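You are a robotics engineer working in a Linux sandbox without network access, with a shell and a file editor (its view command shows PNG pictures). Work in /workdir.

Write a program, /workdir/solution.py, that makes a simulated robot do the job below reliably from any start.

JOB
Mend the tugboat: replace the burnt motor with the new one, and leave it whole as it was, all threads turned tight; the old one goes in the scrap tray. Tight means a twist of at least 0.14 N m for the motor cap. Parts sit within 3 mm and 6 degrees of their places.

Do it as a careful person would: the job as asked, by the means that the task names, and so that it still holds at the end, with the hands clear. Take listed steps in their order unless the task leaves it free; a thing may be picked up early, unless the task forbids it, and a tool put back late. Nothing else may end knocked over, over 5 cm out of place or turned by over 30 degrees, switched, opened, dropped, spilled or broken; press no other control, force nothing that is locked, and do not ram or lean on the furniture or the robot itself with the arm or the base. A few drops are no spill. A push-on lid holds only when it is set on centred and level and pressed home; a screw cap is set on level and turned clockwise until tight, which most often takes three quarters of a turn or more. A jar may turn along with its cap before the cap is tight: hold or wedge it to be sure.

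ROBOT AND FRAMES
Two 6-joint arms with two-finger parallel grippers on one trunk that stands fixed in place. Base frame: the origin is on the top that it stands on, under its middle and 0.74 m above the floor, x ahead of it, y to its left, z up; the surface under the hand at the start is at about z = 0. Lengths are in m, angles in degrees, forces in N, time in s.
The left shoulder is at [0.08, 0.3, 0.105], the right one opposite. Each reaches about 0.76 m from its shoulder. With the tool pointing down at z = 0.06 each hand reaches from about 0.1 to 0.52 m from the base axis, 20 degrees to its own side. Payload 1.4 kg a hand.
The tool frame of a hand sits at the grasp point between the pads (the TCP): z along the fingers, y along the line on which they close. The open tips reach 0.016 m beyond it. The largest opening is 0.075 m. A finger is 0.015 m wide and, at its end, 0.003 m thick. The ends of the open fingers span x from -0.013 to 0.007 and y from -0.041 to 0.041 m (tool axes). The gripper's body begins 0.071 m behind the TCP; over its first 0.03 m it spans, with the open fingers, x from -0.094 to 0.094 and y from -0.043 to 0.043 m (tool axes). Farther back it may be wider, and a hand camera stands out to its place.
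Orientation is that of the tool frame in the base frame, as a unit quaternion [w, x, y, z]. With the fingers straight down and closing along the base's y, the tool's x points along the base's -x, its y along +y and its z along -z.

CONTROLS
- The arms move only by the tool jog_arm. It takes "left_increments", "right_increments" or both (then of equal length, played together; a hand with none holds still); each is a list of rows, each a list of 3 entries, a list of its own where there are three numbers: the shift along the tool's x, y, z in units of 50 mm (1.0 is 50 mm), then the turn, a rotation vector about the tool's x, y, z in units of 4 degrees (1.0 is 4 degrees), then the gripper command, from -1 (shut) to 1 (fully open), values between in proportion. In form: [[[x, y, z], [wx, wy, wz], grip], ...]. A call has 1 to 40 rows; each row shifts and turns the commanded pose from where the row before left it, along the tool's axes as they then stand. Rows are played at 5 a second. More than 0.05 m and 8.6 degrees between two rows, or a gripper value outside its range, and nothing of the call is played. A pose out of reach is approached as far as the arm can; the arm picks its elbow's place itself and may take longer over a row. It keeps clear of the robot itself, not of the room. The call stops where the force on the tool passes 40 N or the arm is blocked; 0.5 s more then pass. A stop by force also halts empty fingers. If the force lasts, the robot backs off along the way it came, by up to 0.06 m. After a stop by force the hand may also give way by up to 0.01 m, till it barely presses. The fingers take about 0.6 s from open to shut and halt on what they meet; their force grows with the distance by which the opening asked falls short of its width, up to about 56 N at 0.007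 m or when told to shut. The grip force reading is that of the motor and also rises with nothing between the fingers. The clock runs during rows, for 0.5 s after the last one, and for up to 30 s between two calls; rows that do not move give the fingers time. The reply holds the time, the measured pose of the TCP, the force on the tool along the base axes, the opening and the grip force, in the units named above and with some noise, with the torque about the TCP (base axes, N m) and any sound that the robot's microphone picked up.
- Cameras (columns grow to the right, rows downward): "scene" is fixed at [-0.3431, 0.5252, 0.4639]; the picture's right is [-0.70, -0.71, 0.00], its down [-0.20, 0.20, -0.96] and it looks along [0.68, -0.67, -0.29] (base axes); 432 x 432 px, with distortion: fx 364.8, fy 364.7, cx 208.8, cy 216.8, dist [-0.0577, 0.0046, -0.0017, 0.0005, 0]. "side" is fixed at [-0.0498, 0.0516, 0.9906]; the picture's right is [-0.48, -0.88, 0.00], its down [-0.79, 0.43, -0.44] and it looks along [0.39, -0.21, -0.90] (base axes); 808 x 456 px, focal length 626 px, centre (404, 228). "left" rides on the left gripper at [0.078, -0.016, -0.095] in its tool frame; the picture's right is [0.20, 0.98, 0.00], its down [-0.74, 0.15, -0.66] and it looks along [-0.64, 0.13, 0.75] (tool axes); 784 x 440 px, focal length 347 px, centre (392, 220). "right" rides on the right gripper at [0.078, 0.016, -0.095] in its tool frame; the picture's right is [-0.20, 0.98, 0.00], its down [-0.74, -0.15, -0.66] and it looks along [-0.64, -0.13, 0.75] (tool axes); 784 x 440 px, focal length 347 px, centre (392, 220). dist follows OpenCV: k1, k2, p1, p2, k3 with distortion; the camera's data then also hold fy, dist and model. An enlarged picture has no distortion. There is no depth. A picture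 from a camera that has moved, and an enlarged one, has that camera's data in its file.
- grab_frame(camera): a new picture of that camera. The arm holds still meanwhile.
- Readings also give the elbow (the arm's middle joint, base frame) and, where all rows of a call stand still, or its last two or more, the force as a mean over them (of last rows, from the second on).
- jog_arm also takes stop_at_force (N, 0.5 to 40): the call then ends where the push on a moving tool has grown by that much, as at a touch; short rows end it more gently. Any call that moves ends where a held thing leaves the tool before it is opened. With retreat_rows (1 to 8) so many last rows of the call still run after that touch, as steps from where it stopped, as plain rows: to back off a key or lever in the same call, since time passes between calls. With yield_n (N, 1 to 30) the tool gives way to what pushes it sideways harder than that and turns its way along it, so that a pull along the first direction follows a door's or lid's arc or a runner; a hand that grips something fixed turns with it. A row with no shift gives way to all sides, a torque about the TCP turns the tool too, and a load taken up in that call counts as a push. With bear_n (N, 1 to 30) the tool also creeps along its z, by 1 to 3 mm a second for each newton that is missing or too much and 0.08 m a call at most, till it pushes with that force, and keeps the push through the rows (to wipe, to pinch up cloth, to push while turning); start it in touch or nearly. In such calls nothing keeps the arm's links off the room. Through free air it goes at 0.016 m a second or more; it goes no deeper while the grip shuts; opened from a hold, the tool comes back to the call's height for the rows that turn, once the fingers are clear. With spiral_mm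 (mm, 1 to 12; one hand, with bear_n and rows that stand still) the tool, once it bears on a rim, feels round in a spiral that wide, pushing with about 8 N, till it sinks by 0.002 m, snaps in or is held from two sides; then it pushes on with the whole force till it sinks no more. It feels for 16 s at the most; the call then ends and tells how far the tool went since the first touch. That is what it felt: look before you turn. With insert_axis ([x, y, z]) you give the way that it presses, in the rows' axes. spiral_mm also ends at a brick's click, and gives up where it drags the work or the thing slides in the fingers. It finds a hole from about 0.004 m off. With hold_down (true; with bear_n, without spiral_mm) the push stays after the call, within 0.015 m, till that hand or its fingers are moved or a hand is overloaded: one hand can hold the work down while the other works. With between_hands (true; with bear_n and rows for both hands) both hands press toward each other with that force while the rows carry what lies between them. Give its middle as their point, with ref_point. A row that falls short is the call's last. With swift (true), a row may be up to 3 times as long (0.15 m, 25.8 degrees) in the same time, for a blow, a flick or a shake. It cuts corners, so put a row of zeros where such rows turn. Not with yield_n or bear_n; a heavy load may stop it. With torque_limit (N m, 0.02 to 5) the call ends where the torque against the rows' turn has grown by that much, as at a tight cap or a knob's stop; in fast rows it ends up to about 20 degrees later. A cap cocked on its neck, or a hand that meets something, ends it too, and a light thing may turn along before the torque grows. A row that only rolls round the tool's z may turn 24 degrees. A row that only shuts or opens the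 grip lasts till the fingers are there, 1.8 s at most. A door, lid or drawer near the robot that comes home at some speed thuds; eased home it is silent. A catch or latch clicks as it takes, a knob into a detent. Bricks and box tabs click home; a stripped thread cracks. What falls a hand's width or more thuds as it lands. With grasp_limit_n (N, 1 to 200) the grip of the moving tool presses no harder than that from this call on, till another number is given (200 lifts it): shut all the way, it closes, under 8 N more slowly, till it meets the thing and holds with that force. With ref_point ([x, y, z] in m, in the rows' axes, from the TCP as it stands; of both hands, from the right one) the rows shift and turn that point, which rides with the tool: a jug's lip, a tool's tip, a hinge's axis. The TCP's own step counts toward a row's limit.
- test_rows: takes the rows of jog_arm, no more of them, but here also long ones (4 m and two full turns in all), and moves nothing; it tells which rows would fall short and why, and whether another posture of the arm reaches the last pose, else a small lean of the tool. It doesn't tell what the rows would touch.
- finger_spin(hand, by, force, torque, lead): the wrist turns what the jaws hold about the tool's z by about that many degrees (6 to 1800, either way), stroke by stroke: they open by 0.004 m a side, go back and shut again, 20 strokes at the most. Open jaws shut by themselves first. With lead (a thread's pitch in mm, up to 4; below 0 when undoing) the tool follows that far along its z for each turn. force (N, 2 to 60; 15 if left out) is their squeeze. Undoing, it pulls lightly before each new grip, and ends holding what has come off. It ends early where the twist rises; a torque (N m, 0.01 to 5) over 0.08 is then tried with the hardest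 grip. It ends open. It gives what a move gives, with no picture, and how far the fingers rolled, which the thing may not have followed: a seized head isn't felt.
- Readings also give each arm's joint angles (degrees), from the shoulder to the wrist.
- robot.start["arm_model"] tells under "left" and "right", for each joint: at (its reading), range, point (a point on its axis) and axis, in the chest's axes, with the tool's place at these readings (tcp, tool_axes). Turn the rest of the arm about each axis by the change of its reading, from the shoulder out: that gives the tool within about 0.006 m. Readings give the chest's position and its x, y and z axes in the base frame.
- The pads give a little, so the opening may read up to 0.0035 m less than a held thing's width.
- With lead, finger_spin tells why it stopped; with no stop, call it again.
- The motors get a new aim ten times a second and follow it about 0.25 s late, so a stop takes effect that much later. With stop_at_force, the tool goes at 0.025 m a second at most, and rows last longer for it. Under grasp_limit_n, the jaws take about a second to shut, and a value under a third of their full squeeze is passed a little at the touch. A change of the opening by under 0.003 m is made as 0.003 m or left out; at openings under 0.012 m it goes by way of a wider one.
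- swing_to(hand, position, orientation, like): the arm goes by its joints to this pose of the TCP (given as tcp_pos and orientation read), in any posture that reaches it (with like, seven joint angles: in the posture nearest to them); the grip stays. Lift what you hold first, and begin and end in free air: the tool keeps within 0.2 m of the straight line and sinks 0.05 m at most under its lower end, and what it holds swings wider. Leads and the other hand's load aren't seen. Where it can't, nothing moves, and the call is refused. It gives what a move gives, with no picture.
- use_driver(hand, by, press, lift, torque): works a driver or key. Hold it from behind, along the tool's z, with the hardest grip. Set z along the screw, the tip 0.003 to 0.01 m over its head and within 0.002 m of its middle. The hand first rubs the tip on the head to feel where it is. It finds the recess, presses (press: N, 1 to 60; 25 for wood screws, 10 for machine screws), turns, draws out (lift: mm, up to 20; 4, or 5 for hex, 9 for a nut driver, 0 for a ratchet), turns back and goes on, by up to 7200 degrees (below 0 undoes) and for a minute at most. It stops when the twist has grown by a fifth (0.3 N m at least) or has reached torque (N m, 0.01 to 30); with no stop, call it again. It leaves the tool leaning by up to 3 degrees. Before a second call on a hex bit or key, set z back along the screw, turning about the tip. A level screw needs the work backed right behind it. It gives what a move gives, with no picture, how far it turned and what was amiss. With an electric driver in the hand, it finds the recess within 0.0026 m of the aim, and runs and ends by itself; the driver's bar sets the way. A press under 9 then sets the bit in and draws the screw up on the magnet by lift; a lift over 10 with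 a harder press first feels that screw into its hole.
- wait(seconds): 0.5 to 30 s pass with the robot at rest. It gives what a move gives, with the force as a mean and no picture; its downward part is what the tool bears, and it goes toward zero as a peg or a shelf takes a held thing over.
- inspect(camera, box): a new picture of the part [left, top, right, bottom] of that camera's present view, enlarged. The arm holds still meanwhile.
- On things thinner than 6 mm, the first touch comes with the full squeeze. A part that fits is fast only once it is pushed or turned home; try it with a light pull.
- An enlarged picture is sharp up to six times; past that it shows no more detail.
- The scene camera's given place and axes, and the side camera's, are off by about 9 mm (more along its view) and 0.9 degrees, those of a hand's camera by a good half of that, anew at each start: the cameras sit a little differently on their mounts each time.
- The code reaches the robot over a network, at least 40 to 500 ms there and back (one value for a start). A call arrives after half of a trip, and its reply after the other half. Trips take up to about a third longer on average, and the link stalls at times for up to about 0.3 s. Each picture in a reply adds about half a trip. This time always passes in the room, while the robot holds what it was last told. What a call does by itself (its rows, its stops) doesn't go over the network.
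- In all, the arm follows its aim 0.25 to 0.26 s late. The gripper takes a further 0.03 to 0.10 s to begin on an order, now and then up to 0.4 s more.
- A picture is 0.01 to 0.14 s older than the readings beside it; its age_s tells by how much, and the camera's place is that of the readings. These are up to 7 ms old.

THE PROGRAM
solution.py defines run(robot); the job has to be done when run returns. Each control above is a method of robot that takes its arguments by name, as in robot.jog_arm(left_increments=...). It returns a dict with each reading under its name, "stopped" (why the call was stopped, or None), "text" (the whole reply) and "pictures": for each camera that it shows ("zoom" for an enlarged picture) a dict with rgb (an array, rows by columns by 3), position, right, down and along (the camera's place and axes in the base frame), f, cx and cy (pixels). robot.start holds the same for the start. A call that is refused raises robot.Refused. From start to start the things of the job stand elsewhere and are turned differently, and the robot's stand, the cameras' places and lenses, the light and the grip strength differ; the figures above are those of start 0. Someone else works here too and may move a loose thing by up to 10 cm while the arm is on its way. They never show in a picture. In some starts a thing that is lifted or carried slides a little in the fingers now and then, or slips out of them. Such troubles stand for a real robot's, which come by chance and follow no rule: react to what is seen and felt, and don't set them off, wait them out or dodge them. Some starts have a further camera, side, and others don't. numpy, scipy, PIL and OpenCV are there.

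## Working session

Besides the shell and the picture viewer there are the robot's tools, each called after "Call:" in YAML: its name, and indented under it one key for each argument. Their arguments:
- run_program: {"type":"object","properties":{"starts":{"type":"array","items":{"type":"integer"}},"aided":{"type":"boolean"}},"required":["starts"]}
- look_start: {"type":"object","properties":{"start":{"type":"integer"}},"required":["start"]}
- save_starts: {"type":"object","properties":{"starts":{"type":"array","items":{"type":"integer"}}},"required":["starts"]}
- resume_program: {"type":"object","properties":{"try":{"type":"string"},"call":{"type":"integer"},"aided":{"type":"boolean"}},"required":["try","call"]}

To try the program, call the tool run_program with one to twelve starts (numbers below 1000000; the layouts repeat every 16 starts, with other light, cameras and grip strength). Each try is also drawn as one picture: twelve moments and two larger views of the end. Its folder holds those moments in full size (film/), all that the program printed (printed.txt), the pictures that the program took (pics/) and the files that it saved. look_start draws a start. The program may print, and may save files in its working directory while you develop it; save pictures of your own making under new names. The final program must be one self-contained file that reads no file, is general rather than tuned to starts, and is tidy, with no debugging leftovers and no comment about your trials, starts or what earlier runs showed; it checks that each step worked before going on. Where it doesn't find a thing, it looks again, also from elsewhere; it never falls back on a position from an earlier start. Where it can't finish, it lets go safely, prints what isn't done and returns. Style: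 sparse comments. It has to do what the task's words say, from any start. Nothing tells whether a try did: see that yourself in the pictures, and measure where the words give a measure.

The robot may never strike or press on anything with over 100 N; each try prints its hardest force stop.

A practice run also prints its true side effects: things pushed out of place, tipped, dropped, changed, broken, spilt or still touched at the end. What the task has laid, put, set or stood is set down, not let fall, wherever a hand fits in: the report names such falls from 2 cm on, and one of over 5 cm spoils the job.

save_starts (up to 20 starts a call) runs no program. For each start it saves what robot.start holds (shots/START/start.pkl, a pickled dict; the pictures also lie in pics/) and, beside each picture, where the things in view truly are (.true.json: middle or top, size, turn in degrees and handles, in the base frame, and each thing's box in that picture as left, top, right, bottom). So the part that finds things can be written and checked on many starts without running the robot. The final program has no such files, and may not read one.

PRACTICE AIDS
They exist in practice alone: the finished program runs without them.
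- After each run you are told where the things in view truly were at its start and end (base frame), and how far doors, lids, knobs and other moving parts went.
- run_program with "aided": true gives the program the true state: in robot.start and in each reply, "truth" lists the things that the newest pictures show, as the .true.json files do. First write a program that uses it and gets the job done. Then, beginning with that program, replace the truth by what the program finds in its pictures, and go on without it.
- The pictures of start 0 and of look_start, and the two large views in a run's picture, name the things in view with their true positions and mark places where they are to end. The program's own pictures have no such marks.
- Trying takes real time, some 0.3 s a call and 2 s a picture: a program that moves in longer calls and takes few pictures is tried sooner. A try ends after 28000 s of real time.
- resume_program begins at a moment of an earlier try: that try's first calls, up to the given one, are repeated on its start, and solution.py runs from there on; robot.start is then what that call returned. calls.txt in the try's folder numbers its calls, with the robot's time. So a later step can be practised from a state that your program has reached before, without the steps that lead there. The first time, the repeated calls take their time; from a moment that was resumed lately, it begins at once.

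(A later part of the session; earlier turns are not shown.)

```bash
cd /workdir; cat src/d_model.py src/e_things.py src/f_sight.py
```

```text
# Models

TAN, DARK, STEEL, RED = (0.78, 0.66, 0.44), (0.2, 0.2, 0.2), (0.7, 0.7, 0.72), (0.72, 0.17, 0.16)
WHITE, CREAM, LIGHT, GREY = (0.8, 0.78, 0.74), (0.75, 0.73, 0.68), (0.9, 0.88, 0.84), (0.55, 0.54, 0.5)
YELLOW, BRASS, ORANGE, BROWN = (0.75, 0.52, 0.06), (0.65, 0.5, 0.12), (0.75, 0.35, 0.1), (0.25, 0.17, 0.14)
MAT, BLUE, GLASS = (0.35, 0.45, 0.55), (0.1, 0.25, 0.65), (0.15, 0.3, 0.5)


def prism(outline, z0, z1):
    return [(x, y, z) for z in (z0, z1) for x, y in outline]


def box(x0, x1, y0, y1, z0, z1):
    return prism([(x0, y0), (x1, y0), (x1, y1), (x0, y1)], z0, z1)


def ring(r, z, x=0, y=0, n=32):
    return [(x + r * np.cos(a), y + r * np.sin(a), z) for a in np.arange(n) * 2 * np.pi / n]


def drum(r, z0, z1, x=0, y=0, n=32):
    return ring(r, z0, x, y, n) + ring(r, z1, x, y, n)


def boat_model():
    """The open boat in its cradle; the origin is on the table under the well, x points to the bow."""
    half = [(-90.8, 15.7), (-85.2, 27.8), (-72, 35.4), (-30, 37.4), (20.2, 37.4), (52, 33.4), (77.5, 21.6), (95.3, 5.8)]
    deck = np.array([(x, -y) for x, y in half] + [(98.6, 0)] + half[::-1])
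    out = (np.roll(deck, -1, 0) - deck) @ [[0, -1], [1, 0]]
    out /= norm(out, axis=1)[:, None]
    rail = deck + 2.85 * (out + np.roll(out, 1, 0)) / (1 + (out * np.roll(out, 1, 0)).sum(1))[:, None]
    parts = [Solid(box(-112.1, 112.1, -55.8, 55.8, 0, 9.9), STEEL),
             Solid(prism(deck, 43, 44), TAN), Solid(prism(rail, 40, 43.9), DARK),
             Solid(prism(rail * 0.97, 39, 40) + prism(rail * [0.8, 0.5], 14, 15), RED, False),
             Solid(drum(20.2, 44, 54.8), WHITE), Solid(drum(16.2, 64.4, 64.7), (1, 0.98, 0.94)),
             Solid(drum(12.55, 64.7, 64.72), GREY)]
    for s in (-1, 1):
        parts += [Solid(box(s * 29.5, s * 32, -20.4, 20.4, 44, 47.8), LIGHT),
                  Solid(box(-29.5, 29.5, s * 20.4, s * 22.9, 44, 47.8), LIGHT)]
        parts += [Solid(drum(3.7, 9.9, 11.6, x, s * 50.3, 12), DARK) for x in (-106.6, 106.6)]
        for x in (-56.3, 50.3):
            parts += [Solid(box(x - 6, x + 6, s * 32.1, s * 50.2, 45.5, 48.6), STEEL),
                      Solid(box(x - 6, x + 6, s * 42, s * 50.2, 9.9, 45.5), STEEL, False)]
    for x in (-72.4, 76.5):
        parts += [Solid(drum(4.1, 52.1, 54.1, x, 0, 12), DARK), Solid(drum(3, 44, 52.1, x, 0, 8), DARK, False)]
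    bulk = [box(-112, 112, -56, 56, 0, 11), prism(rail[::2], 0, 47), drum(21, 0, 55, n=8), drum(17, 0, 64.7, n=8)]
    bulk += [box(x - 6, x + 6, -50, 50, 0, 49) for x in (-56, 50)] + [box(x - 4, x + 4, -4, 4, 0, 54) for x in (-72, 76)]
    return parts, [Solid(b) for b in bulk]


def cabin_model():
    parts = [Solid(box(-37, 37, -27, 27, 45.4, 47.9), RED),
             Solid(box(-35.6, 35.6, -25.1, 25.1, 0, 45.4) + box(-35, 35, -25.7, 25.7, 0, 45.4), WHITE),
             Solid(ring(10.1, 47.9, -15.2) + ring(9.3, 66, -15.2), YELLOW), Solid(drum(9.35, 66, 72, -15.2), DARK)]
    parts += [Solid(box(35.5, 35.9, y - 5.95, y + 5.95, 27.4, 38.8), GLASS) for y in (-14.7, 0, 14.7)]
    return parts, [Solid(box(-37, 37, -27, 27, 0, 48)), Solid(drum(10.5, 48, 72, -15, n=8))]


def cap_model():
    parts = [Solid(drum(19.6, 0, 27.5) + ring(18.4, 29), BLUE)]
    return parts, [Solid(drum(20.5, 0, 29, n=8))]


def motor_model(can, end):
    """The origin is at the pinion's tip."""
    parts = [Solid(drum(2.8, 0.3, 7, n=12), can), Solid(ring(11.3, 7) + drum(12, 7.7, 28.6), can),
             Solid(drum(12, 28.6, 32.9) + ring(11.3, 33.6), end), Solid(drum(4, 33.6, 35.2, n=16), BRASS)]
    return parts, [Solid(drum(12.5, 7, 35, n=8)), Solid(drum(3, 0, 7, n=4))]


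def tray_model():
    parts = [Solid(box(-50, 50, -37, 37, 0, 22) + box(-47, 47, -40, 40, 0, 22), ORANGE)]
    walls = [box(-50, 50, s * 36, s * 40, 0, 22) for s in (-1, 1)] + [box(s * 46, s * 50, -40, 40, 0, 22) for s in (-1, 1)]
    return parts, [Solid(b) for b in walls + [box(-50, 50, -40, 40, 0, 4)]]


def leaflet_model(x0, x1):
    """A leaning sheet with its foot on the x axis, solid down to the table; fingertips may pass its toe."""
    return Solid([(x, y, z) for x in (x0, x1) for y, z in ((14, 0), (14, 24), (152, 267), (195, 267), (195, 0))])


def hand_model(width, slack=0.0):
    tip = [(7, 0, 16), (7, 2.8, 16.5), (-4.2, 0, 16.4), (-4.2, 2, 15.4), (7.3, 0, -11.3), (7.3, 7.5, -11.3),
           (-45, 0, -32), (-45, 2, -34)]
    root = [(7.3, 0.5, -11.3), (7.3, 7.5, -11.3), (-45, 0.5, -33), (7.7, 22.5, -48), (7.7, 0.5, -48),
            (-60, 1, -48), (-60, 8, -48)]
    parts = [Solid(box(-100, 9, -70, 70, -90, -58), DARK, False)]
    for s in (-1, 1):
        for shape in (tip, root, box(-62, 8, 0, 23, -64, -48)):
            corners = [(x, s * (width * 500 + 0.16 + y + (slack if y > 1 else -slack)), z + slack) for x, y, z in shape]
            parts.append(Solid(corners, DARK, shape in (tip, root)))
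    return parts


def hand_balls(width, eye):
    """Balls (x, y, z, radius) that stand for the hand and its camera."""
    finger = [(7, 3, 16, 0), (-5, 2, 16, 0), (7, 5, 2, 0), (-20, 2, 0, 1), (7, 8, -12, 1), (-32, 2, -14, 2),
              (-45, 3, -27, 3), (7, 15, -30, 2), (-20, 8, -30, 2), (7, 23, -48, 3), (-25, 15, -48, 3), (-60, 8, -40, 3)]
    balls = [(x, s * (width * 500 + y), z, r) for x, y, z, r in finger for s in (-1, 1)]
    balls += [(x, y, z, 4) for x, z in ((-96, -50), (-75, -47), (-45, -62), (-20, -62), (6, -62), (6, -90), (-96, -72))
              for y in (-43, -21, 0, 21, 43)]
    balls += [(-46, 0, -110, 33), (-46, 0, -140, 33), (-44, 0, -170, 42), (25, 0, -118, 18), (55, 0, -118, 18)]
    return np.r_[np.array(balls) / 1000, [[*apply(eye, [0, 0, -0.014]), 0.023]]]


TRUNK = [((0, 0, 0), (0, 0, 0.015), 0.056), ((0, 0, 0), (0, 0, 0.1), 0.042), ((0, 0, 0.1), (-0.12, 0, 0.55), 0.03)]


# Things

SPINS = pose(rz(np.arange(0, 360, 15)))
UPRIGHT = np.eye(4)[None]


def lying(length, radius):
    return SPINS @ pose(ry(-90), [length / 2, 0, radius])


def leaning(leans, point, pad):
    """Tool poses that put a point of the pads on a point of a thing, leaning about the closing line."""
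    return pose(ry(leans) @ DOWN, point) @ shift(*np.negative(pad))


class Thing:
    """Something that rests on the table, sits in the boat or rides in a hand."""
    warm, ground, round = True, ANY, False

    def __init__(self, name, shape, grain, rests):
        self.name, (self.model, self.bulk), self.grain, self.rests = name, shape, grain, rests
        self.corners = np.concatenate([solid.v for solid in self.bulk])
        self.middle = (self.corners.min(0) + self.corners.max(0)) / 2
        self.radius = norm(self.corners - self.middle, axis=1).max()
        self.mark, self.on, self.local, self.last = self.middle, None, None, None

    @property
    def T(self):
        return self.local if self.on is None else self.on.T @ self.local

    @property
    def place(self):
        return apply(self.T, self.middle)

    def put(self, T, on=None):
        self.on, self.local = on, T if on is None else inv(on.T) @ T

    def lose(self):
        self.last, self.on, self.local = self.place, None, None


class Boat(Thing):
    """It is searched for by the red roof of its cabin, and then followed by its hull alone."""
    ground = MAT

    def __init__(self):
        self.hull, bulk = boat_model()
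        cabin = [Solid(apply(Cabin.seat, s.v) * 1000, s.colour) for s in cabin_model()[0]]
        super().__init__('boat', (self.hull + cabin, bulk), 0.001, SPINS)
        self.mark = np.array([0, 0, 0.092])


class Part(Thing):
    """A thing that the hand takes. Over its seat in the boat it has entered below the height sunk,
    it clears the rim at the height rim, and everything else at the height rise."""

    def width(self, tool):
        """How wide it is between the fingers of a tool at this pose."""
        return np.ptp(apply(inv(tool) @ self.T, np.concatenate([s.v for s in self.model]))[:, 1])

    @property
    def height(self):
        """How far it stands above its seat."""
        return self.T[2, 3] - self.seat[2, 3]

    def alike(self, poses):
        """All poses in which it looks as in these."""
        return (poses[:, None] @ SPINS).reshape(-1, 4, 4) if self.round else poses


class Cabin(Part):
    opening, force, seat, sunk, rim, rise = 0.075, 35, shift(z=0.044), 0.0024, 0.004, 0.053

    def __init__(self):
        super().__init__('cabin', cabin_model(), 0.0006, SPINS)
        self.mark = np.array([0, 0, 0.048])
        grasps = leaning(np.arange(-20, 31, 10), self.mark - [0, 0, 0.0014], [-0.009, 0, -0.005])
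        self.grasps = np.r_[grasps, pose(rz(180)) @ grasps]


class Cap(Part):
    opening, force, seat, sunk, rim, rise = 0.06, 25, shift(z=0.056), 0.0075, 0.0087, 0.034
    warm, round = False, True
    PITCH, THREAD = 0.002, 0.006

    def __init__(self):
        super().__init__('cap', cap_model(), 0.0005, np.r_[UPRIGHT, lying(0.029, 0.0196)])
        self.grasps = leaning(np.array([-20, -10, 0, 10, 20, 30, 45]), [0, 0, 0.018], [0, 0, 0.005])


class Motor(Part):
    opening, force, seat, sunk, rim, rise = 0.042, 25, shift(z=0.0454), 0.006, 0.0123, 0.033
    warm, round = False, True

    def __init__(self, name, can, end):
        super().__init__(name, motor_model(can, end), 0.0004, np.r_[UPRIGHT, lying(0.0352, 0.012)])
        leans = np.array([-45, -30, -15, 0, 15, 30, 45, 52, 60, 75, 90, 105, 120])
        leans = np.r_[leans, -leans[leans > 50]]
        grasps = leaning(leans, [0, 0, 0], [0.0015, 0, 0.011])
        lowest = apply(grasps, [[0.007, 0, 0.016], [-0.005, 0, 0.016]])[..., 2].min(-1)
        by_the_ends = pose(ry(90) @ rz(np.array([-90, 90])), [0, 0, 0.0176]) @ grasps[3]
        self.grasps = np.r_[shift(z=np.where(abs(leans) <= 60, 0.0218 - lowest, 0.021)) @ grasps, by_the_ends]


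# Seeing

class Sight:
    """Where the things are. One Kalman filter holds the doubt about each arm's lasting and passing
    joint offsets, about the boat's pose and about the loose thing that is being looked at."""
    DRIFT = 0.3

    def __init__(self, robot):
        self.robot = robot
        self.arms = [Arm(robot, 'right'), Arm(robot, 'left')]
        self.tray = Thing('tray', tray_model(), 0.001, SPINS[:12])
        self.boat, self.cabin, self.cap = Boat(), Cabin(), Cap()
        self.old, self.new = Motor('burnt motor', (0.35, 0.2, 0.12), BROWN), Motor('new motor', ANY, CREAM)
        self.things = [self.boat, self.tray, self.cabin, self.cap, self.old, self.new]
        self.doubt = np.diag(([2.0 ** 2] * 6 + [self.DRIFT ** 2] * 6) * 2 + [0.0] * 12)
        self.chart, self.fixtures = Chart(), []

    def bodies(self, *but):
        known = [(s, t.T) for t in self.things if t not in but and t.local is not None for s in t.bulk]
        return known + [(s, self.boat.T @ T) for s, T in self.fixtures]

    def picture(self, arm, thing=None, T=None):
        """A picture from the hand, enlarged round a small thing (at its pose or at T)."""
        half = 392
        if thing not in (None, self.boat):
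            P = apply(inv(arm.camera) @ (thing.T if T is None else T), thing.middle)
            half = float(np.clip(347 * (1.9 * thing.radius + 0.02) / max(P[2], 0.05), 66, 392))
        if half > 250:
            reply = self.robot.grab_frame(camera=arm.side)
        else:
            size = np.array([half, half * 440 / 784])
            middle = np.clip(P[:2] / P[2] * 347 + [392, 220], size, [784, 440] - size)
            reply = self.robot.inspect(camera=arm.side, box=np.r_[middle - size, middle + size].tolist())
        picture = next(iter(reply['pictures'].values()))
        self.wander(arm)
        view = View(np.float32(picture['rgb']) * arm.gain, picture['f'], np.array([picture['cx'], picture['cy']]) - 0.5)
        return self.blocked(view, arm, thing)

    def blocked(self, view, arm, *but):
        view.blocks = [(s, inv(arm.eye)) for s in hand_model(arm.width, 1.0)]
        view.blocks += [(s, inv(arm.camera) @ T) for s, T in self.bodies(*but)]
        return view

    def wander(self, arm):
        """The passing offsets fade as the posture changes."""
        kept = np.exp(-norm((arm.q - arm.looked_from) * [1, 1, 1, 1, 1, 0.3]) / 40)
        i = 12 * self.arms.index(arm) + np.arange(6, 12)
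        self.doubt[i] *= kept
        self.doubt[:, i] *= kept
        self.doubt[i, i] += self.DRIFT ** 2 * (1 - kept ** 2) + 0.1 ** 2
        arm.drift, arm.looked_from = arm.drift * kept, arm.q

    def calibrate(self, arm, view):
        """Finds the camera's mount from the open fingers, and its exposure from the brightest things."""
        arm.glimpses.append(view.img)
        gain = np.float32(0.85 / np.percentile(view.img, 90, axis=(0, 1)))
        fingers = View(np.max(arm.glimpses, 0) * gain, view.f, view.c)
        spread = np.diag([0.005 ** 2] * 3 + [0.006 ** 2] * 3)
        fit = Fit(fingers, hand_model(arm.width), inv(arm.eye), spread, STEEL, inv(arm.eye), (20, 16, 12, 8, 5, 3, 2))
        note('eye', arm.side, round(fit.share, 2), fit.count, untwist(inv(arm.eye), fit.T) * 1e3)
        if fit.share > 0.5:
            arm.eye, arm.gain, arm.glimpses = inv(fit.T), arm.gain * gain, []
        return View(view.img * gain, view.f, view.c)

    @staticmethod
    def refine(view, thing, guess, spread):
        """Fits a thing's model, from coarse to fine, searching as far as the spread calls for."""
        scale = view.f / max(apply(guess, thing.middle)[2], 0.05)
        coarse, start = view.shrunk(scale * thing.grain), guess
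        J = jacobian(lambda x: twist(guess, x) @ shift(*thing.middle), 6)[:3]
        reach = min(2.2 * np.sqrt(np.linalg.eigvalsh(J @ spread @ J.T)[-1]), 0.04) * scale * coarse.f / view.f
        if reach > 5:
            start = slide(coarse, thing.model, guess, thing.ground, min(reach, 44))[1]
        fit = Fit(coarse, thing.model, guess, spread, thing.ground, start, (6, 4, 3))
        return Fit(view.shrunk(scale * thing.grain / 2), thing.model, guess, spread, thing.ground, fit.T, (4, 3, 2))

    def sight(self, arm, view, thing, T, loose=0.0):
        """Fits a thing that rests within about loose of T. The fit's accept() makes it known."""
        first, slot = 12 * self.arms.index(arm), 24 if thing is self.boat else 30
        doubt, mine = self.doubt.copy(), slice(slot, slot + 6)
        if loose:
            level = 1e-4 if thing is self.boat else 0.001
            doubt[mine] = doubt[:, mine] = 0
            doubt[mine, mine] = np.diag(np.square([loose, loose, level, 8 * level, 8 * level, min(25 * loose, 0.2)]))
        q = arm.q + arm.bias + arm.drift
        pick = np.zeros((12, 36))
        pick[:6, first:first + 12], pick[6:, mine] = np.tile(np.eye(6), 2), np.eye(6)

        def moved(x):
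            return pose(rotv(x[9:]) @ T[:3, :3], T[:3, 3] + x[6:9])

        def seen(x):
            return inv(arm.chain.fk(q + x[:6]) @ arm.eye) @ moved(x)

        def accept():
            gain, x = doubt @ J.T @ np.linalg.inv(spread), np.zeros(36)
            for _ in range(3):
                x += gain @ untwist(seen(pick @ x), fit.T)
            note('see', thing.name, round(fit.share, 2), fit.count, (untwist(seen(np.zeros(12)), fit.T) * 1e3).round(1))
            self.doubt = doubt - gain @ (spread - fit.spread) @ gain.T
            self.doubt = (self.doubt + self.doubt.T) / 2
            for other, (bias, drift) in zip(self.arms, x[:24].reshape(2, 2, 6)):
                other.bias, other.drift = other.bias + bias, other.drift + drift
            if thing is not self.boat:
                self.boat.local = pose(rotv(x[27:30]) @ self.boat.T[:3, :3], self.boat.T[:3, 3] + x[24:27])
            thing.put(moved(pick @ x))

        J = jacobian(seen, 12) @ pick
        spread = J @ doubt @ J.T
        fit = self.refine(view, thing, seen(np.zeros(12)), spread)
        fit.accept = accept
        return fit

    def see(self, arm, thing, loose=0.0, view=None):
        """Looks at a resting thing where it is thought to be; tells whether it is there."""
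        view = self.blocked(view, arm, thing) if view else self.picture(arm, thing)
        fit = self.sight(arm, view, thing, thing.T, loose)
        if fit.share < 0.55 or fit.count < (40 if arm.sighted else 150):
            note('unseen', thing.name, round(fit.share, 2), fit.count)
            return False
        fit.accept()
        arm.sighted |= thing is self.boat
        return True

    def measure(self, arm, part, view=None):
        """Measures how a part sits in the hand or in the boat; tells whether that worked."""
        view = self.blocked(view, arm, part) if view else self.picture(arm, part)
        held = part.on is arm
        pivot = arm.T if held else part.T
        sigma = [0.003, 0.0006, 0.003, 0.015, 0.1, 0.015] if held else [0.0007, 0.0007, 0.004, 0.02, 0.02, 0.01]
        J = jacobian(lambda x: twist(pivot, x) @ inv(pivot) @ part.T, 6) * sigma
        fit = self.refine(view, part, inv(arm.camera) @ part.T, J @ J.T)
        note('measure', part.name, round(fit.share, 2), fit.count, (untwist(pivot, arm.camera @ fit.T @ inv(part.T) @ pivot) * 1e3).round(1))
        if fit.share < 0.55 or fit.count < 30:
            return False
        part.put(arm.camera @ fit.T, part.on)
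        return True

    @staticmethod
    def matches(view, camera, thing, poses, reach):
        """Resting poses shifted onto the picture's edges, each with its score, the best first."""
        found = []
        for T in poses:
            score, turned = slide(view, thing.model, inv(camera) @ T, thing.ground, reach)
            middle, ray = apply(T, thing.middle), apply(camera @ turned, thing.middle) - camera[:3, 3]
            found.append((score, pose(p=camera[:3, 3] + ray * (middle[2] - camera[2, 3]) / ray[2] - middle) @ T))
        return sorted(found, key=lambda f: -f[0])

    def search(self, arm, view, thing):
        """Looks for a thing anywhere on the table in a picture; tells whether it was found."""
        camera, view = arm.camera, self.blocked(view, arm, thing, self.tray if thing is self.old else None)
        size, marks, found = 0.024 * view.f / camera[2, 3], apply(thing.rests, thing.mark), []
        for uv in warm_blobs(view, size) if thing.warm else small_blobs(view, size):
            ray = camera[:3, :3] @ view.rays(uv)
            places = camera[:3, 3] + ray * (marks[:, 2:] - camera[2, 3]) / min(ray[2], -0.2)
            near = self.boat.local is None or norm(places[0] - self.boat.place) < 0.42
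            if near and norm(places[0]) < 0.65 and len(found) < 10:
                found.append(self.matches(view, camera, thing, pose(p=places - marks) @ thing.rests, 0.7 * size))
        found.sort(key=lambda f: -f[0][0])
        note('search', thing.name, [(round(f[0][0], 2), (f[0][1][:2, 3] * 1e3).round()) for f in found])
        for tries in found[:3]:
            close = view
            if thing.radius < 0.03:
                close = self.picture(arm, thing, tries[0][1])
                coarse = close.shrunk(close.f / camera[2, 3] * thing.grain * 1.5)
                tries = self.matches(coarse, arm.camera, thing, [T for _, T in tries], 14)
            fit = max((self.sight(arm, close, thing, T, 0.02) for _, T in tries[:4]), key=lambda f: f.share)
            note('try', thing.name, round(fit.share, 2), fit.count)
            if fit.share > 0.7 and fit.count > (150 if thing is self.boat else 45):
                fit.accept()
                return True
        return False


class Chart:
    """The mat as the pictures show it, on a grid in the boat's frame."""
    CELL = 0.002

    def __init__(self):
        self.x, self.y = np.meshgrid(np.arange(-0.3, 0.3, self.CELL), np.arange(-0.2, 0.22, self.CELL))
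        self.points = np.stack([self.x, self.y, 0 * self.x], -1)
        self.seen, self.bare = np.zeros((2,) + self.x.shape, bool)

    def add(self, view, T):
        uv = view.pixels(apply(T, self.points))
        seen = view.inside(uv) & (view.sample(uv, view.hidden(3)) == 0)
        near = seen & (abs(self.x) < 0.15) & (abs(self.y + 0.02) < 0.09)
        if near.sum() > 500:
            colour = np.log(view.sample(uv) + 0.02)
            colour = (colour - np.median(colour[near], 0)) @ OPPONENT
            self.seen |= seen
            self.bare |= seen & (abs(colour[..., 0]) < 0.6) & (norm(colour[..., 1:], axis=-1) < 0.13)

    def leaflets(self):
        """The leaflet stands where the mat ends behind the boat. The room on both sides is kept clear too."""
        strip = (self.y > 0.06) & (abs(self.x) < 0.22) & self.seen
        worth, best = np.where(self.bare[strip], 1, -4), (0, 0, 0.085)
        for yaw in range(-15, 16):
            depth = (self.points[strip] @ rz(yaw))[:, 1]
            sums, feet = np.histogram(depth, 160, (0.02, 0.18), weights=worth)
            best = max(best, (sums.cumsum().max(), yaw, max(feet[sums.cumsum().argmax() + 1], 0.08)))
        T = pose(rz(best[1])) @ shift(y=best[2])
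        bare = cv2.erode(self.bare.astype(np.uint8), np.ones((7, 7), np.uint8)) > 0
        beyond = apply(inv(T), self.points[bare])
        beyond = beyond[beyond[:, 1] > 0.005, 0]
        left, right = beyond[beyond < -0.04].max(initial=-0.4), beyond[beyond > 0.04].min(initial=0.4)
        return [(leaflet_model(1000 * left, 1000 * right), T), (leaflet_model(-900, -370), shift(y=0.12)),
                (leaflet_model(370, 900), shift(y=0.12))]

    def clutter(self, boat, known):
        """Low bodies for what lies on the mat besides the known things."""
        mask = self.seen & ~self.bare & (abs(self.x) < 0.23) & (abs(self.y + 0.035) < 0.11)
        for thing in known:
            mask &= norm(self.points - apply(inv(boat.T), thing.place), axis=-1) > thing.radius + 0.004
        mask = cv2.morphologyEx(mask.astype(np.uint8), cv2.MORPH_OPEN, np.ones((7, 7), np.uint8))
        outlines, _ = cv2.findContours(mask, cv2.RETR_EXTERNAL, cv2.CHAIN_APPROX_SIMPLE)
        corners = [(cv2.boxPoints(cv2.minAreaRect(o)) * self.CELL + self.points[0, 0, :2]) * 1000 for o in outlines]
        note('clutter', [c.round().tolist() for c in corners])
        return [(Solid(prism(c, 0, 14)), np.eye(4)) for c in corners]

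    def spots(self, radius):
        """Places with bare mat that far round them."""
        closed = cv2.morphologyEx(self.bare.astype(np.uint8), cv2.MORPH_CLOSE, np.ones((3, 3), np.uint8))
        room = cv2.distanceTransform(closed, cv2.DIST_L2, 5) * self.CELL
        return self.points[::8, ::8][room[::8, ::8] > radius]
```

```bash
cd /workdir; cat src/g_plan.py
```

```text
# Planning

def off_segment(P, a, b):
    d = np.subtract(b, a)
    along = np.clip(((P - a) * d).sum(-1, keepdims=True) / (d * d).sum(-1, keepdims=True), 0, 1)
    return norm(P - a - along * d, axis=-1)


def joint_line(a, b):
    """Joint angles from a to b, one for each row."""
    return np.linspace(a, b, int(np.max(abs(b - a) / [3, 3, 4, 6, 7, 8])) + 2)[1:]


class Planner(Sight):
    """Chooses arms, grasps, places and ways that keep clear of everything known."""
    PARK = np.array([0, -30, 105, 82, 90, 0])
    LOOKOUTS = [[-32, 111, 81, 48, 100], [-20, 104, 81, 46, 106], [5, 85, 75, 46, 106]]

    def __init__(self, robot):
        super().__init__(robot)
        self.busy, self.dice = None, np.random.default_rng(0)

    def gaps(self, arm, q, width, *but):
        """Room round each ball of the hand and each corner of its load, in each posture."""
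        balls = hand_balls(width, arm.eye)
        balls[:, 3] += 0.0005 + 0.03 * norm(balls[:, :3], axis=1)
        if arm.load and arm.load not in but:
            balls = np.r_[balls, np.pad(apply(arm.load.local, arm.load.corners), ((0, 0), (0, 1)))]
        bones = arm.chain.bones(q)[:, :, None]
        P = np.concatenate([apply(arm.fk(q), balls[:, :3]), bones[:, 2]], 1)
        other = self.arms[arm is self.arms[0]]
        idle = other.posture(self.PARK) if other is self.busy else other.q
        limbs = [other.chain.base, *other.chain.bones(idle), other.fk(idle)[:3, 3]]
        rods = TRUNK + [(a, b, 0.06) for a, b in zip(limbs, limbs[1:])]
        rods += [(arm.chain.base, bones[:, 0], 0.045), (bones[:, 0], bones[:, 1], 0.04)]
        room = P[..., 2]
        for a, b, radius in rods:
            room = np.minimum(room, off_segment(P, a, b) - radius)
        for solid, T in self.bodies(arm.load, *but):
            normals, offsets = solid.placed(T)
            room = np.minimum(room, np.max([P @ n + d for n, d in zip(normals, offsets)], 0))
        return room - np.r_[balls[:, 3], 0.05]

    def costs(self, arm, part, poses, grasps):
        """How awkward each grasp is for each pose of a part; infinite where it cannot be done."""
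        G = poses[:, None] @ grasps
        cost, ok = np.full(G.shape[:2], np.inf), abs(G[..., 2, 1]) < 0.12
        q = arm.ik(shift(z=np.array([0, part.rise]))[:, None] @ G[ok])
        room = arm.chain.room(q).min(0)
        ok[ok], q, room = room > 2.5, q[:, room > 2.5], room[room > 2.5]
        gaps = np.minimum(*[self.gaps(arm, at, part.opening, part) for at in q])
        awkward = 6 / room + np.maximum(55 - q[0, :, 2], 0) / 25 + (1 + G[ok][:, 2, 2])
        cost[ok] = np.where(gaps.min(-1) > 0, awkward + 0.25 * np.exp(-gaps / 0.007).sum(-1), np.inf)
        return cost

    def ease(self, arm, part, poses):
        """Like costs, for the best of the poses that look alike."""
        cost = self.costs(arm, part, part.alike(poses), part.grasps)
        return cost.reshape(len(poses), -1, len(part.grasps)).min(1)

    def spots(self, part, rests, count):
        """Resting poses on bare mat, away from the well and the other things, the best first."""
        places = apply(self.boat.T, self.chart.spots(0.012 + norm(part.corners[:, :2], axis=1).max()))
        worth = np.zeros(len(places))
        for thing in self.things:
            if thing is not part and thing.local is not None and thing.on is None:
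                away = norm(places[:, :2] - thing.place[:2], axis=1)
                worth += np.minimum(away, 0.16 if thing in (self.boat, self.new) else 0.12)
                worth[(away < thing.radius + part.radius + 0.015) & (thing is not self.boat)] = -1
        chosen = []
        for i in np.argsort(-worth):
            if worth[i] > 0 and len(chosen) < count and all(norm(places[i] - places[j]) > 0.04 for j in chosen):
                chosen.append(i)
        poses = (pose(p=places[chosen] * [1, 1, 0])[:, None] @ rests).reshape(-1, 4, 4)
        return poses, np.repeat(25 * (worth.max(initial=0) - worth[chosen]), len(rests))

    def choose(self, part, targets, extra):
        """The arm and tool pose that take a part to one of the targets most easily. If none can,
        the part first goes to a place from which another grasp can; that place is then the target."""
        arms = [arm for arm in self.arms if arm.sighted]
        here = part.alike(part.T[None])
        take = np.array([self.costs(arm, part, here, part.grasps) + 0.3 * (arm is not self.busy) for arm in arms])
        give = np.array([(self.ease(arm, part, targets) + extra[:, None]).min(0, initial=np.inf) for arm in arms])
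        total = take + give[:, None]
        if total.min() > 14:
            stops, detour = self.spots(part, part.rests, 10)
            ease = np.array([self.ease(arm, part, stops) for arm in arms])
            detour = detour + (ease + give[:, None]).min((0, 2)) + 3 * (stops[:, 2, 2] > 0.5)
            relay = take + (ease + detour[:, None]).min(1, initial=np.inf)[:, None]
            if relay.min() < total.min():
                total, targets, extra = relay, stops, detour
        if total.min() == np.inf:
            raise Mishap(f'no grasp was found for the {part.name}')
        a, spin, grasp = np.unravel_index(total.argmin(), total.shape)
        note('choose', part.name, arms[a].side, spin, grasp, round(total.min(), 1), round(take[a, spin, grasp], 1), len(targets))
        return arms[a], here[spin] @ part.grasps[grasp], targets, extra

    def target(self, arm, targets, extra):
        """The pose, among the targets, in which the held part is set down most easily."""
        part = arm.load
        poses, grasp = part.alike(targets), inv(part.local)
        cost = self.costs(arm, part, poses, grasp[None])[:, 0] + np.repeat(extra, len(poses) // len(targets))
        cost += np.nan_to_num(abs(arm.ik(poses @ grasp) - arm.q).max(-1)) / 150
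        note('target', part.name, round(cost.min(), 1), poses[cost.argmin(), :3, 3] * 1e3)
        return poses[cost.argmin()] if cost.min() < np.inf else None

    def stroke(self):
        """The arm, grasp and run of angles that turn the cap most easily."""
        angles, best = np.arange(0, 720, 5), (np.inf,)
        for arm in [arm for arm in self.arms if arm.sighted]:
            cost = self.costs(arm, self.cap, self.boat.T @ pose(rz(angles[:72])) @ Cap.seat, self.cap.grasps)
            for grasp, column in zip(self.cap.grasps, np.tile(cost.T, 2)):
                for n in range(5, 41):
                    means = np.lib.stride_tricks.sliding_window_view(column, n).mean(1)
                    i = means.argmin()
                    total = means[i] + 120 / n + 0.3 * (arm is not self.busy)
                    if total < best[0]:
                        best = total, arm, grasp, angles[i:i + n]
        if best[0] == np.inf:
            raise Trouble('the cap is out of reach')
        note('stroke', round(best[0], 1), best[1].side, np.degrees(np.arcsin(-best[2][0, 2])).round(), best[3][[0, -1]])
        return best[1:]

    def lookout(self, arm, place):
        """The high posture that shows a place best, if any does."""
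        q = np.array([arm.posture([swivel, *rest]) for swivel in range(-30, 55, 6) for rest in self.LOOKOUTS])
        q = np.r_[q, q * [1, 1, 1, 1, -1, -1] + [0, 0, 0, 0, 180, 0]]
        P = apply(inv(arm.fk(q) @ arm.eye), place)
        off = norm(P[:, :2] / P[:, 2:] - [0, -0.3], axis=1) + abs(q - arm.q).max(1) / 2000
        off += self.gaps(arm, q, arm.width).min(-1) < 0.025
        return q[off.argmin()] if off.min() < 0.3 else None

    def route(self, arm, goal, strays=0):
        """Joint angles that lead to the goal, by way of raised or folded postures where need be."""
        nodes = [arm.q, goal]
        for q in nodes[:2] + [(arm.q + goal) / 2]:
            near = [q + np.r_[0, k * (self.PARK - q)[1:4], 0, 0] for k in (0.3, 0.6, 1)]
            near += [q - [0, lift, 0, 0, 0, 0] for lift in (6, 13, 25) if q[1] - lift > -50]
            near += [*arm.ik(shift(z=[0.03, 0.07]) @ arm.fk(q))]
            near += [*self.dice.normal(q - [0, 8, 0, 0, 0, 0], [10, 10, 10, 20, 20, 25], (strays, 6))]
            nodes += [at for at in near if arm.chain.room(at) > 2 and self.gaps(arm, at[None], arm.width).min() > 0.008]
        floor = min(self.gaps(arm, np.array(nodes[:2]), arm.width).min() - 0.002, 0.004)
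        cost = np.zeros((len(nodes),) * 2)
        for i, j in zip(*np.triu_indices(len(nodes), 1)):
            gaps = self.gaps(arm, joint_line(nodes[i], nodes[j]), arm.width).min(-1)
            cost[i, j] = (gaps.min() > floor) * (2 + (1 + 12 * np.maximum(1 - gaps / 0.03, 0) ** 2).sum())
            if j == 1 and gaps.min() > 0.025:
                break
        towards, i, path = shortest_path(cost, directed=False, indices=1, return_predecessors=True)[1], 0, []
        if towards[0] < 0 and strays:
            raise Mishap('no clear way was found')
        if towards[0] < 0:
            return self.route(arm, goal, 12)
        while i != 1:
            path, i = path + list(joint_line(nodes[i], nodes[towards[i]])), towards[i]
        return path
```

```bash
cd /workdir; cat src/h_job.py; cat dev/x_lib.py
```

```text
# Moving and finding

class Worker(Planner):
    """Moves the arms, finds things, and takes and sets down parts."""

    def go(self, arm, goal):
        if self.busy not in (None, arm):
            self.go(self.busy, self.busy.posture(self.PARK))
        self.busy = arm
        if arm.chain.room(goal) < 0:
            raise Mishap('a pose is out of reach')
        if arm.follow(self.route(arm, goal)):
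            raise Mishap('the arm was stopped on its way')

    def scan(self, arm, q):
        """Looks from a high posture for the boat, the free mat and whatever is missing."""
        self.go(arm, q)
        view = self.picture(arm)
        if arm.glimpses:
            view = self.calibrate(arm, view)
        if arm.glimpses:
            return
        if self.boat.local is None:
            if not self.search(arm, view, self.boat):
                return
            self.boat.model = self.boat.hull
            for part in (self.old, self.cap, self.cabin):
                part.put(self.boat.T @ part.seat, self.boat)
        if self.see(arm, self.boat, view=view) and not arm.load:
            self.fixtures = []
            self.chart.add(self.blocked(view, arm), inv(arm.camera) @ self.boat.T)
            self.fixtures = self.chart.leaflets()
        for thing in self.things:
            if thing.local is None and arm.sighted:
                self.search(arm, view, thing)

    def survey(self):
        for arm in self.arms:
            arm.glimpses.append(self.picture(arm).img)
            arm.follow(joint_line(arm.q, arm.posture(self.PARK)))
            arm.glimpses.append(self.picture(arm).img)
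        for lookouts in (((6, 1), (-18, 0)), ((28, 1), (10, 2))):
            for arm in self.arms:
                for swivel, k in lookouts:
                    self.scan(arm, arm.posture([swivel, *self.LOOKOUTS[k]]))
            if self.boat.local is not None:
                break
        else:
            raise Trouble('the boat was not found')
        for arm in self.arms:
            q = self.lookout(arm, self.boat.place)
            if not arm.sighted and q is not None:
                self.scan(arm, q)
        self.find(self.tray)
        self.find(self.new)
        self.fixtures = self.chart.leaflets() + self.chart.clutter(self.boat, [self.tray, self.new])
        note('leaflet', self.fixtures[0][1][:2, 3], self.fixtures[0][0].v[[0, -1], 0])

    def find(self, thing):
        """Looks for a missing thing where it last was, then all round the boat."""
        round_boat = [(0, -0.12, 0), (0.18, -0.05, 0), (-0.18, -0.05, 0), (0, 0.05, 0), (0.15, -0.22, 0), (-0.15, -0.22, 0)]
        places = ([] if thing.last is None else [thing.last * [1, 1, 0]]) + list(apply(self.boat.T, round_boat))
        arms = [self.busy] if self.busy.load else [arm for arm in self.arms if arm.sighted]
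        for place in places:
            for arm in sorted(arms, key=lambda arm: arm is not self.busy):
                q = None if thing.local is not None else self.lookout(arm, place)
                if q is not None:
                    self.scan(arm, q)
        if thing.local is None:
            raise Trouble(f'the {thing.name} was not found')

    def watch(self, arm, thing, loose=0.003):
        """Looks at a thing from close by, and stops the step if it is not where it was."""
        if thing.on is not None:
            view = self.picture(arm, self.boat)
            if not self.see(arm, self.boat, view=view):
                raise Mishap('the boat could not be made out')
            return self.measure(arm, thing)
        before = thing.T
        if not self.see(arm, thing, loose):
            thing.lose()
        if thing.local is None or np.greater(gap(before, thing.T), (0.015, 12)).any():
            raise Mishap(f'the {thing.name} is not where it was')
        return True

    def steer(self, arm, thing, tool, tolerance):
        """Brings the tool to the pose tool(), which each look at the thing corrects."""
        for _ in range(4):
            arm.line(tool())
            self.watch(arm, thing)
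            miss = (tool() @ inv(arm.T) - np.eye(4)) @ np.r_[thing.place, 1]
            note('steer', thing.name, miss[:3] * 1e3, round(gap(arm.T, tool())[1], 1))
            if norm(miss[:3] * [1, 1, 0.5]) < tolerance and gap(arm.T, tool())[1] < 1000 * tolerance + 0.5:
                break

    def reach(self, arm, part, grasp):
        """Brings the open fingers down round a part."""
        def tool(height):
            return lambda: shift(z=height) @ self.upright(part) @ grasp

        arm.fingers(part.opening)
        self.go(arm, arm.ik(tool(part.rise)()))
        self.watch(arm, part, 0.012)
        if gap(arm.T, tool(part.rise)())[0] > 0.003:
            self.steer(arm, part, tool(part.rise), 0.003)
        self.steer(arm, part, tool(0.012), 0.003)
        self.steer(arm, part, tool(0), 0.0012)

    def upright(self, part):
        """A part's pose; in the boat, without the little lean that measuring it leaves."""
        if part.on is not self.boat:
            return part.T
        return self.boat.T @ pose(rz(heading(part.local[:3, 0])), part.local[:3, 3])

    def clasp(self, arm, part):
        arm.fingers(0, part.force)
        note('clasp', part.name, arm.width, round(part.width(arm.T), 4))
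        if not -0.006 < arm.width - part.width(arm.T) < 0.002:
            self.let_go(arm, part)
            raise Mishap(f'the fingers missed the {part.name}')

    def lift(self, arm, part, grasp):
        above = shift(z=part.rise) @ self.upright(part) @ grasp
        arm.load, part.on, part.local = part, arm, inv(grasp)
        arm.line(above, 0.006, free=False)
        if abs(arm.T[2, 3] - above[2, 3]) > 0.015:
            self.let_go(arm, part, self.boat)
            raise Mishap(f'the {part.name} did not come up')
        self.measure(arm, part)

    def let_go(self, arm, part, on=None):
        if arm.load:
            arm.load = None
            part.put(part.T, on)
        arm.fingers(part.opening)
        self.raise_hand(arm, part.rise)

    @staticmethod
    def raise_hand(arm, height):
        path = arm.ik(between(arm.T, shift(z=height) @ arm.T, 0.008)[1:])
        arm.follow(path[np.cumprod(arm.chain.room(path) > -3) > 0])

    def set_down(self, arm, T, tray=None):
        """Lowers the held part until it bears on the table or the tray, and checks that it stays."""
        part = arm.load
        self.go(arm, arm.ik(shift(z=part.rise) @ T @ inv(part.local)))
        if tray:
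            within = inv(tray.T) @ T
            self.watch(arm, tray, 0.012)
            T = tray.T @ within
        else:
            self.see(arm, self.boat)
        self.measure(arm, part)
        arm.line(shift(z=0.007) @ T @ inv(part.local))
        arm.line(shift(z=-0.009) @ T @ inv(part.local), 0.004, free=False, stop_at_force=4)
        note('set', part.name, untwist(T, part.T) * 1e3, arm.force)
        T = pose(T[:3, :3], [*part.T[:2, 3], T[2, 3]])
        self.let_go(arm, part)
        part.put(T)
        self.watch(arm, part, 0.005)


# The job

class Job(Worker):
    SEARCH = [(0, 0)] * 2 + [(r * np.cos(a), r * np.sin(a)) for r in (0.0008, 0.0016) for a in np.arange(5) * 0.8 * np.pi]

    def insert(self, arm, T):
        """Lowers the held part into its seat, a little off to each side in turn if it catches on the rim."""
        part, seat = arm.load, inv(self.boat.T) @ T

        def tool(height, offset=(0, 0)):
            return lambda: self.boat.T @ shift(*offset, height) @ seat @ inv(part.local)

        self.go(arm, arm.ik(tool(part.rise)()))
        self.watch(arm, part)
        self.steer(arm, part, tool(part.rise - 0.004), 0.0015)
        for offset in self.SEARCH:
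            self.steer(arm, part, tool(part.rim + 0.002, offset), 0.0005)
            arm.line(tool(-0.006, offset)(), 0.003, free=False, stop_at_force=5)
            self.watch(arm, part)
            note('insert', part.name, offset, untwist(self.boat.T @ seat, part.T) * 1e3, arm.force)
            if part.height < part.sunk:
                break
        else:
            raise Mishap(f'the {part.name} would not go in')
        if part is self.cabin:
            self.snap(arm)
        self.let_go(arm, part, self.boat)
        self.watch(arm, part)
        note('seated', part.name, untwist(seat, part.local) * 1e3)
        if part.height > part.sunk:
            raise Mishap(f'the {part.name} is not in its seat')

    def snap(self, arm):
        """Presses the cabin home."""
        free, rest = arm.T, arm.force[2]
        for step in [0.008] + [0.004] * 12:
            stopped = arm.send([arm.chain.ik(shift(z=-step) @ arm.chain.fk(arm.aim))])
            note('press', arm.force, arm.torque, arm.heard, untwist(free, arm.T) * 1e3)
            if 'snap' in arm.heard or stopped or arm.force[2] - rest > 28:
                break
        arm.line(shift(z=0.008) @ free, free=False)
        note('pull', arm.force, untwist(free, arm.T) * 1e3)
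        if arm.T[2, 3] - free[2, 3] > 0.004:
            raise Mishap('the cabin did not snap home')
        arm.line(arm.T, free=False)

    def holds(self, where, part):
        """Whether a part is in the boat, in the tray, or (for None) on the table."""
        if where is self.tray:
            return part.on is None and (abs(apply(inv(where.T), part.place)[:2]) < [0.046, 0.036]).all()
        return part.on is where and (where is None or part.height < part.sunk)

    def targets(self, part, where):
        if where is None:
            return self.spots(part, UPRIGHT if part.round else SPINS, 10)
        self.find(where)
        return (where.T @ (part.seat if where is self.boat else shift(z=0.004)))[None], np.zeros(1)

    def carry(self, part, where):
        """Takes a part one leg of the way to where it belongs."""
        arm = part.on
        final = targets, extra = self.targets(part, where)
        if arm not in self.arms:
            arm, tool, targets, extra = self.choose(part, *final)
            grasp = inv(part.T) @ tool
            self.reach(arm, part, grasp)
            self.clasp(arm, part)
            self.lift(arm, part, grasp)
        T = self.target(arm, targets, extra)
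        if T is None:
            targets, extra = self.spots(part, part.rests, 10)
            T = self.target(arm, targets, extra)
        if T is None:
            raise Trouble(f'no place was found for the {part.name}')
        if targets is final[0] and where is self.boat:
            self.insert(arm, T)
        else:
            self.set_down(arm, T, where if targets is final[0] else None)

    def bring(self, part, where):
        for _ in range(8):
            try:
                self.find(part)
                if self.holds(where, part):
                    return
                self.carry(part, where)
            except Mishap as mishap:
                print(f'Trying again: {mishap}.')
                self.raise_hand(self.busy, 0.03)
        raise Trouble(f'the {part.name} could not be moved')

    def turn(self, sense):
        """Turns the cap stroke by stroke: off (1) until it can be lifted, or on (-1) until it stops
        and the fingers slide round it, which takes well over the twist that is asked."""
        cap, (arm, grasp, angles) = self.cap, self.stroke()
        angles = angles[::sense]
        climb = (angles - angles[0]) / 360 * cap.PITCH

        def tool(angle, height):
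            return self.boat.T @ pose(rz(angle), shift(z=height)[..., :3, 3]) @ cap.seat @ grasp

        cap.local = pose(rz(angles[0]), cap.local[:3, 3])
        self.reach(arm, cap, grasp)
        for _ in range(int(1.6 * cap.THREAD / abs(climb[-1])) + 2):
            height = np.clip(cap.height, 0, cap.THREAD)
            self.clasp(arm, cap)
            arm.follow(arm.ik(tool(angles, height + climb + 0.002 * sense)), free=False, rest=0)
            twist_felt, end = arm.torque[2], np.clip(height + climb[-1], 0, cap.THREAD)
            note('stroked', sense, round(cap.height * 1e3, 1), arm.torque, arm.force, arm.heard, arm.aim - arm.q)
            if sense > 0 and end > cap.THREAD - 0.0015:
                arm.line(tool(angles[-1], end + 0.011), 0.004, free=False)
                rose = arm.T[2, 3] - tool(angles[-1], end)[2, 3]
                note('pulled', rose * 1e3, arm.force)
                if rose > 0.005:
                    cap.local = pose(rz(angles[-1])) @ cap.seat @ shift(z=end)
                    return self.lift(arm, cap, grasp)
            arm.line(tool(angles[-1], end), free=False)
            if sense < 0 and height < 0.0008 and twist_felt > 0.3:
                return self.let_go(arm, cap)
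            arm.fingers(cap.opening)
            arm.follow(arm.ik(tool(angles[::-2], end)))
            cap.local = pose(rz(angles[0])) @ cap.seat @ shift(z=end)
            self.steer(arm, cap, lambda: tool(angles[0], np.clip(cap.height, 0, cap.THREAD)), 0.0012)
        self.let_go(arm, cap)
        raise Mishap('the cap did not come off' if sense > 0 else 'the cap did not get tight')

    def screw(self, sense):
        for _ in range(3):
            try:
                return self.turn(sense)
            except Mishap as mishap:
                print(f'Trying again: {mishap}.')
                if self.cap.on is not self.boat:
                    return
                self.let_go(self.busy, self.cap)
        raise Trouble('the cap could not be turned')

    def leave(self):
        """Sets down what is still held and takes the hands away."""
        arm = self.busy
        if arm and arm.load:
            T = self.target(arm, *self.spots(arm.load, arm.load.rests, 10))
            if T is not None:
                self.set_down(arm, T)
        if arm:
            self.go(arm, arm.posture(self.PARK))

    def steps(self):
        return [('find the boat, the tray and the new motor', self.survey),
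                ('take the cabin off', lambda: self.bring(self.cabin, None)),
                ('unscrew the cap', lambda: self.screw(1)),
                ('set the cap aside', lambda: self.bring(self.cap, None)),
                ('put the burnt motor in the tray', lambda: self.bring(self.old, self.tray)),
                ('put the new motor in', lambda: self.bring(self.new, self.boat)),
                ('set the cap on', lambda: self.bring(self.cap, self.boat)),
                ('turn the cap tight', lambda: self.screw(-1)),
                ('put the cabin back', lambda: self.bring(self.cabin, self.boat))]


def run(robot):
    job = Job(robot)
    left = job.steps()
    try:
        while left:
            note('STEP', left[0][0])
            left[0][1]()
            left.pop(0)
        print('The tugboat is mended.')
    except (Trouble, robot.Refused) as trouble:
        print(f'Stopped: {trouble}. Not done: ' + '; '.join(name for name, _ in left) + '.')
    try:
        job.leave()
    except (Trouble, robot.Refused) as trouble:
        print(f'The hands could not be taken away: {trouble}.')


import pickle, time, builtins, traceback, warnings, copy
np.set_printoptions(precision=2,suppress=True,linewidth=220,legacy='1.25')
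_f=open('out.txt','w'); _G=None
def note(*a,keep=None):
    if a and a[0] in('seated','stroked','insert','set','clasp','measure') and _G.truth:
        key='cap' if a[0]=='stroked' else a[1]; t=[v for k,v in _G.truth.items() if key in k]
        if t: a+=('TRUE',t[0]['n'],t[0].get('centre'),t[0].get('tilt'),t[0].get('foot_top_z'))
    if keep is None: builtins.print(f'[{_G.n}]' if _G else '',*a,file=_f,flush=True)
    if a and a[0]=='STEP': _G.save(a[1])
def print(*a):
    builtins.print(*a); note('PRINT',*a)
class Spy:
    def __init__(s, robot):
        s.robot=robot; s.start=dict(robot.start); s.Refused=robot.Refused; s.log=[]; s.n=0; s.job=None; s.truth={}; s.t0=time.time()
    def state(s):
        j=s.job; ix=lambda o: None if o is None else (j.things+j.arms).index(o)
        return dict(arms=[{k:(ix(v) if k=='load' else copy.copy(v)) for k,v in a.__dict__.items() if k not in('robot','chain','glimpses')} for a in j.arms],
            things=[(ix(t.on),t.local,t.last) for t in j.things],doubt=j.doubt.copy(),busy=ix(j.busy),fixtures=[(f.v,T) for f,T in j.fixtures])
    def save(s,name):
        pickle.dump(dict(s.state(),seen=s.job.chart.seen,bare=s.job.chart.bare,step=name,model=s.start['arm_model']),open(f'state{s.n}.pkl','wb'))
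        note('real',round(time.time()-s.t0),'cpu',round(time.process_time()))
    def __getattr__(s,name):
        def call(**kw):
            t=time.time(); r=getattr(s.robot,name)(**kw); s.n+=1
            d={k:v for k,v in r.items() if k!='pictures'}
            d['pictures']={c:{k:v for k,v in p.items() if k!='rgb'} for c,p in (r.get('pictures') or {}).items()}
            s.log.append(dict(n=s.n,name=name,kw=kw,r=d,real=time.time()-t,state=s.state() if d['pictures'] and s.job else None))
            for t in r.get('truth') or []: s.truth[t['name']]=dict(t,n=s.n)
            if 'left_tcp_pos' in r:
                extra=[l for l in r['text'].split('\n') if not l.startswith(('left_','right_','chest','time','right joints','left joints'))]
                if r['stopped'] or 'heard' in r['text'] or 'short' in r['text']: note('  robot:',' | '.join(extra)[:300])
            return r
        return call
def restore(j,d):
    every=j.things+j.arms; at=lambda i: None if i is None else every[i]
    for a,x in zip(j.arms,d['arms']): a.__dict__.update(x); a.load=at(x['load'])
    for t,(on,local,last) in zip(j.things,d['things']): t.on,t.local,t.last=at(on),local,last
    j.doubt,j.busy,j.fixtures=d['doubt'],at(d['busy']),[(Solid(v*1000),T) for v,T in d['fixtures']]
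    if j.boat.local is not None: j.boat.model=j.boat.hull
    if 'seen' in d: j.chart.seen,j.chart.bare=d['seen'],d['bare']
_run,_Job=run,Job
class Job(_Job):
    def __init__(s,g):
        d=pickle.load(open('/workdir/runs/'+RESUME,'rb')) if RESUME else None
        if d: g.start['arm_model']=d['model']; g.start['pictures']=pickle.load(open('/workdir/shots/1/start.pkl','rb'))['pictures']
        super().__init__(g); g.job=s; s.first=None
        if d: restore(s,d); s.first=d['step']
    def steps(s):
        L=super().steps(); names=[n for n,_ in L]
        return L[names.index(s.first) if s.first else 0:LAST]
def run(robot):
    global _G
    g=_G=Spy(robot)
    try: _run(g)
    except Exception: print(traceback.format_exc())
    g.save('end'); pickle.dump(g.log,open('log.pkl','wb'))
```

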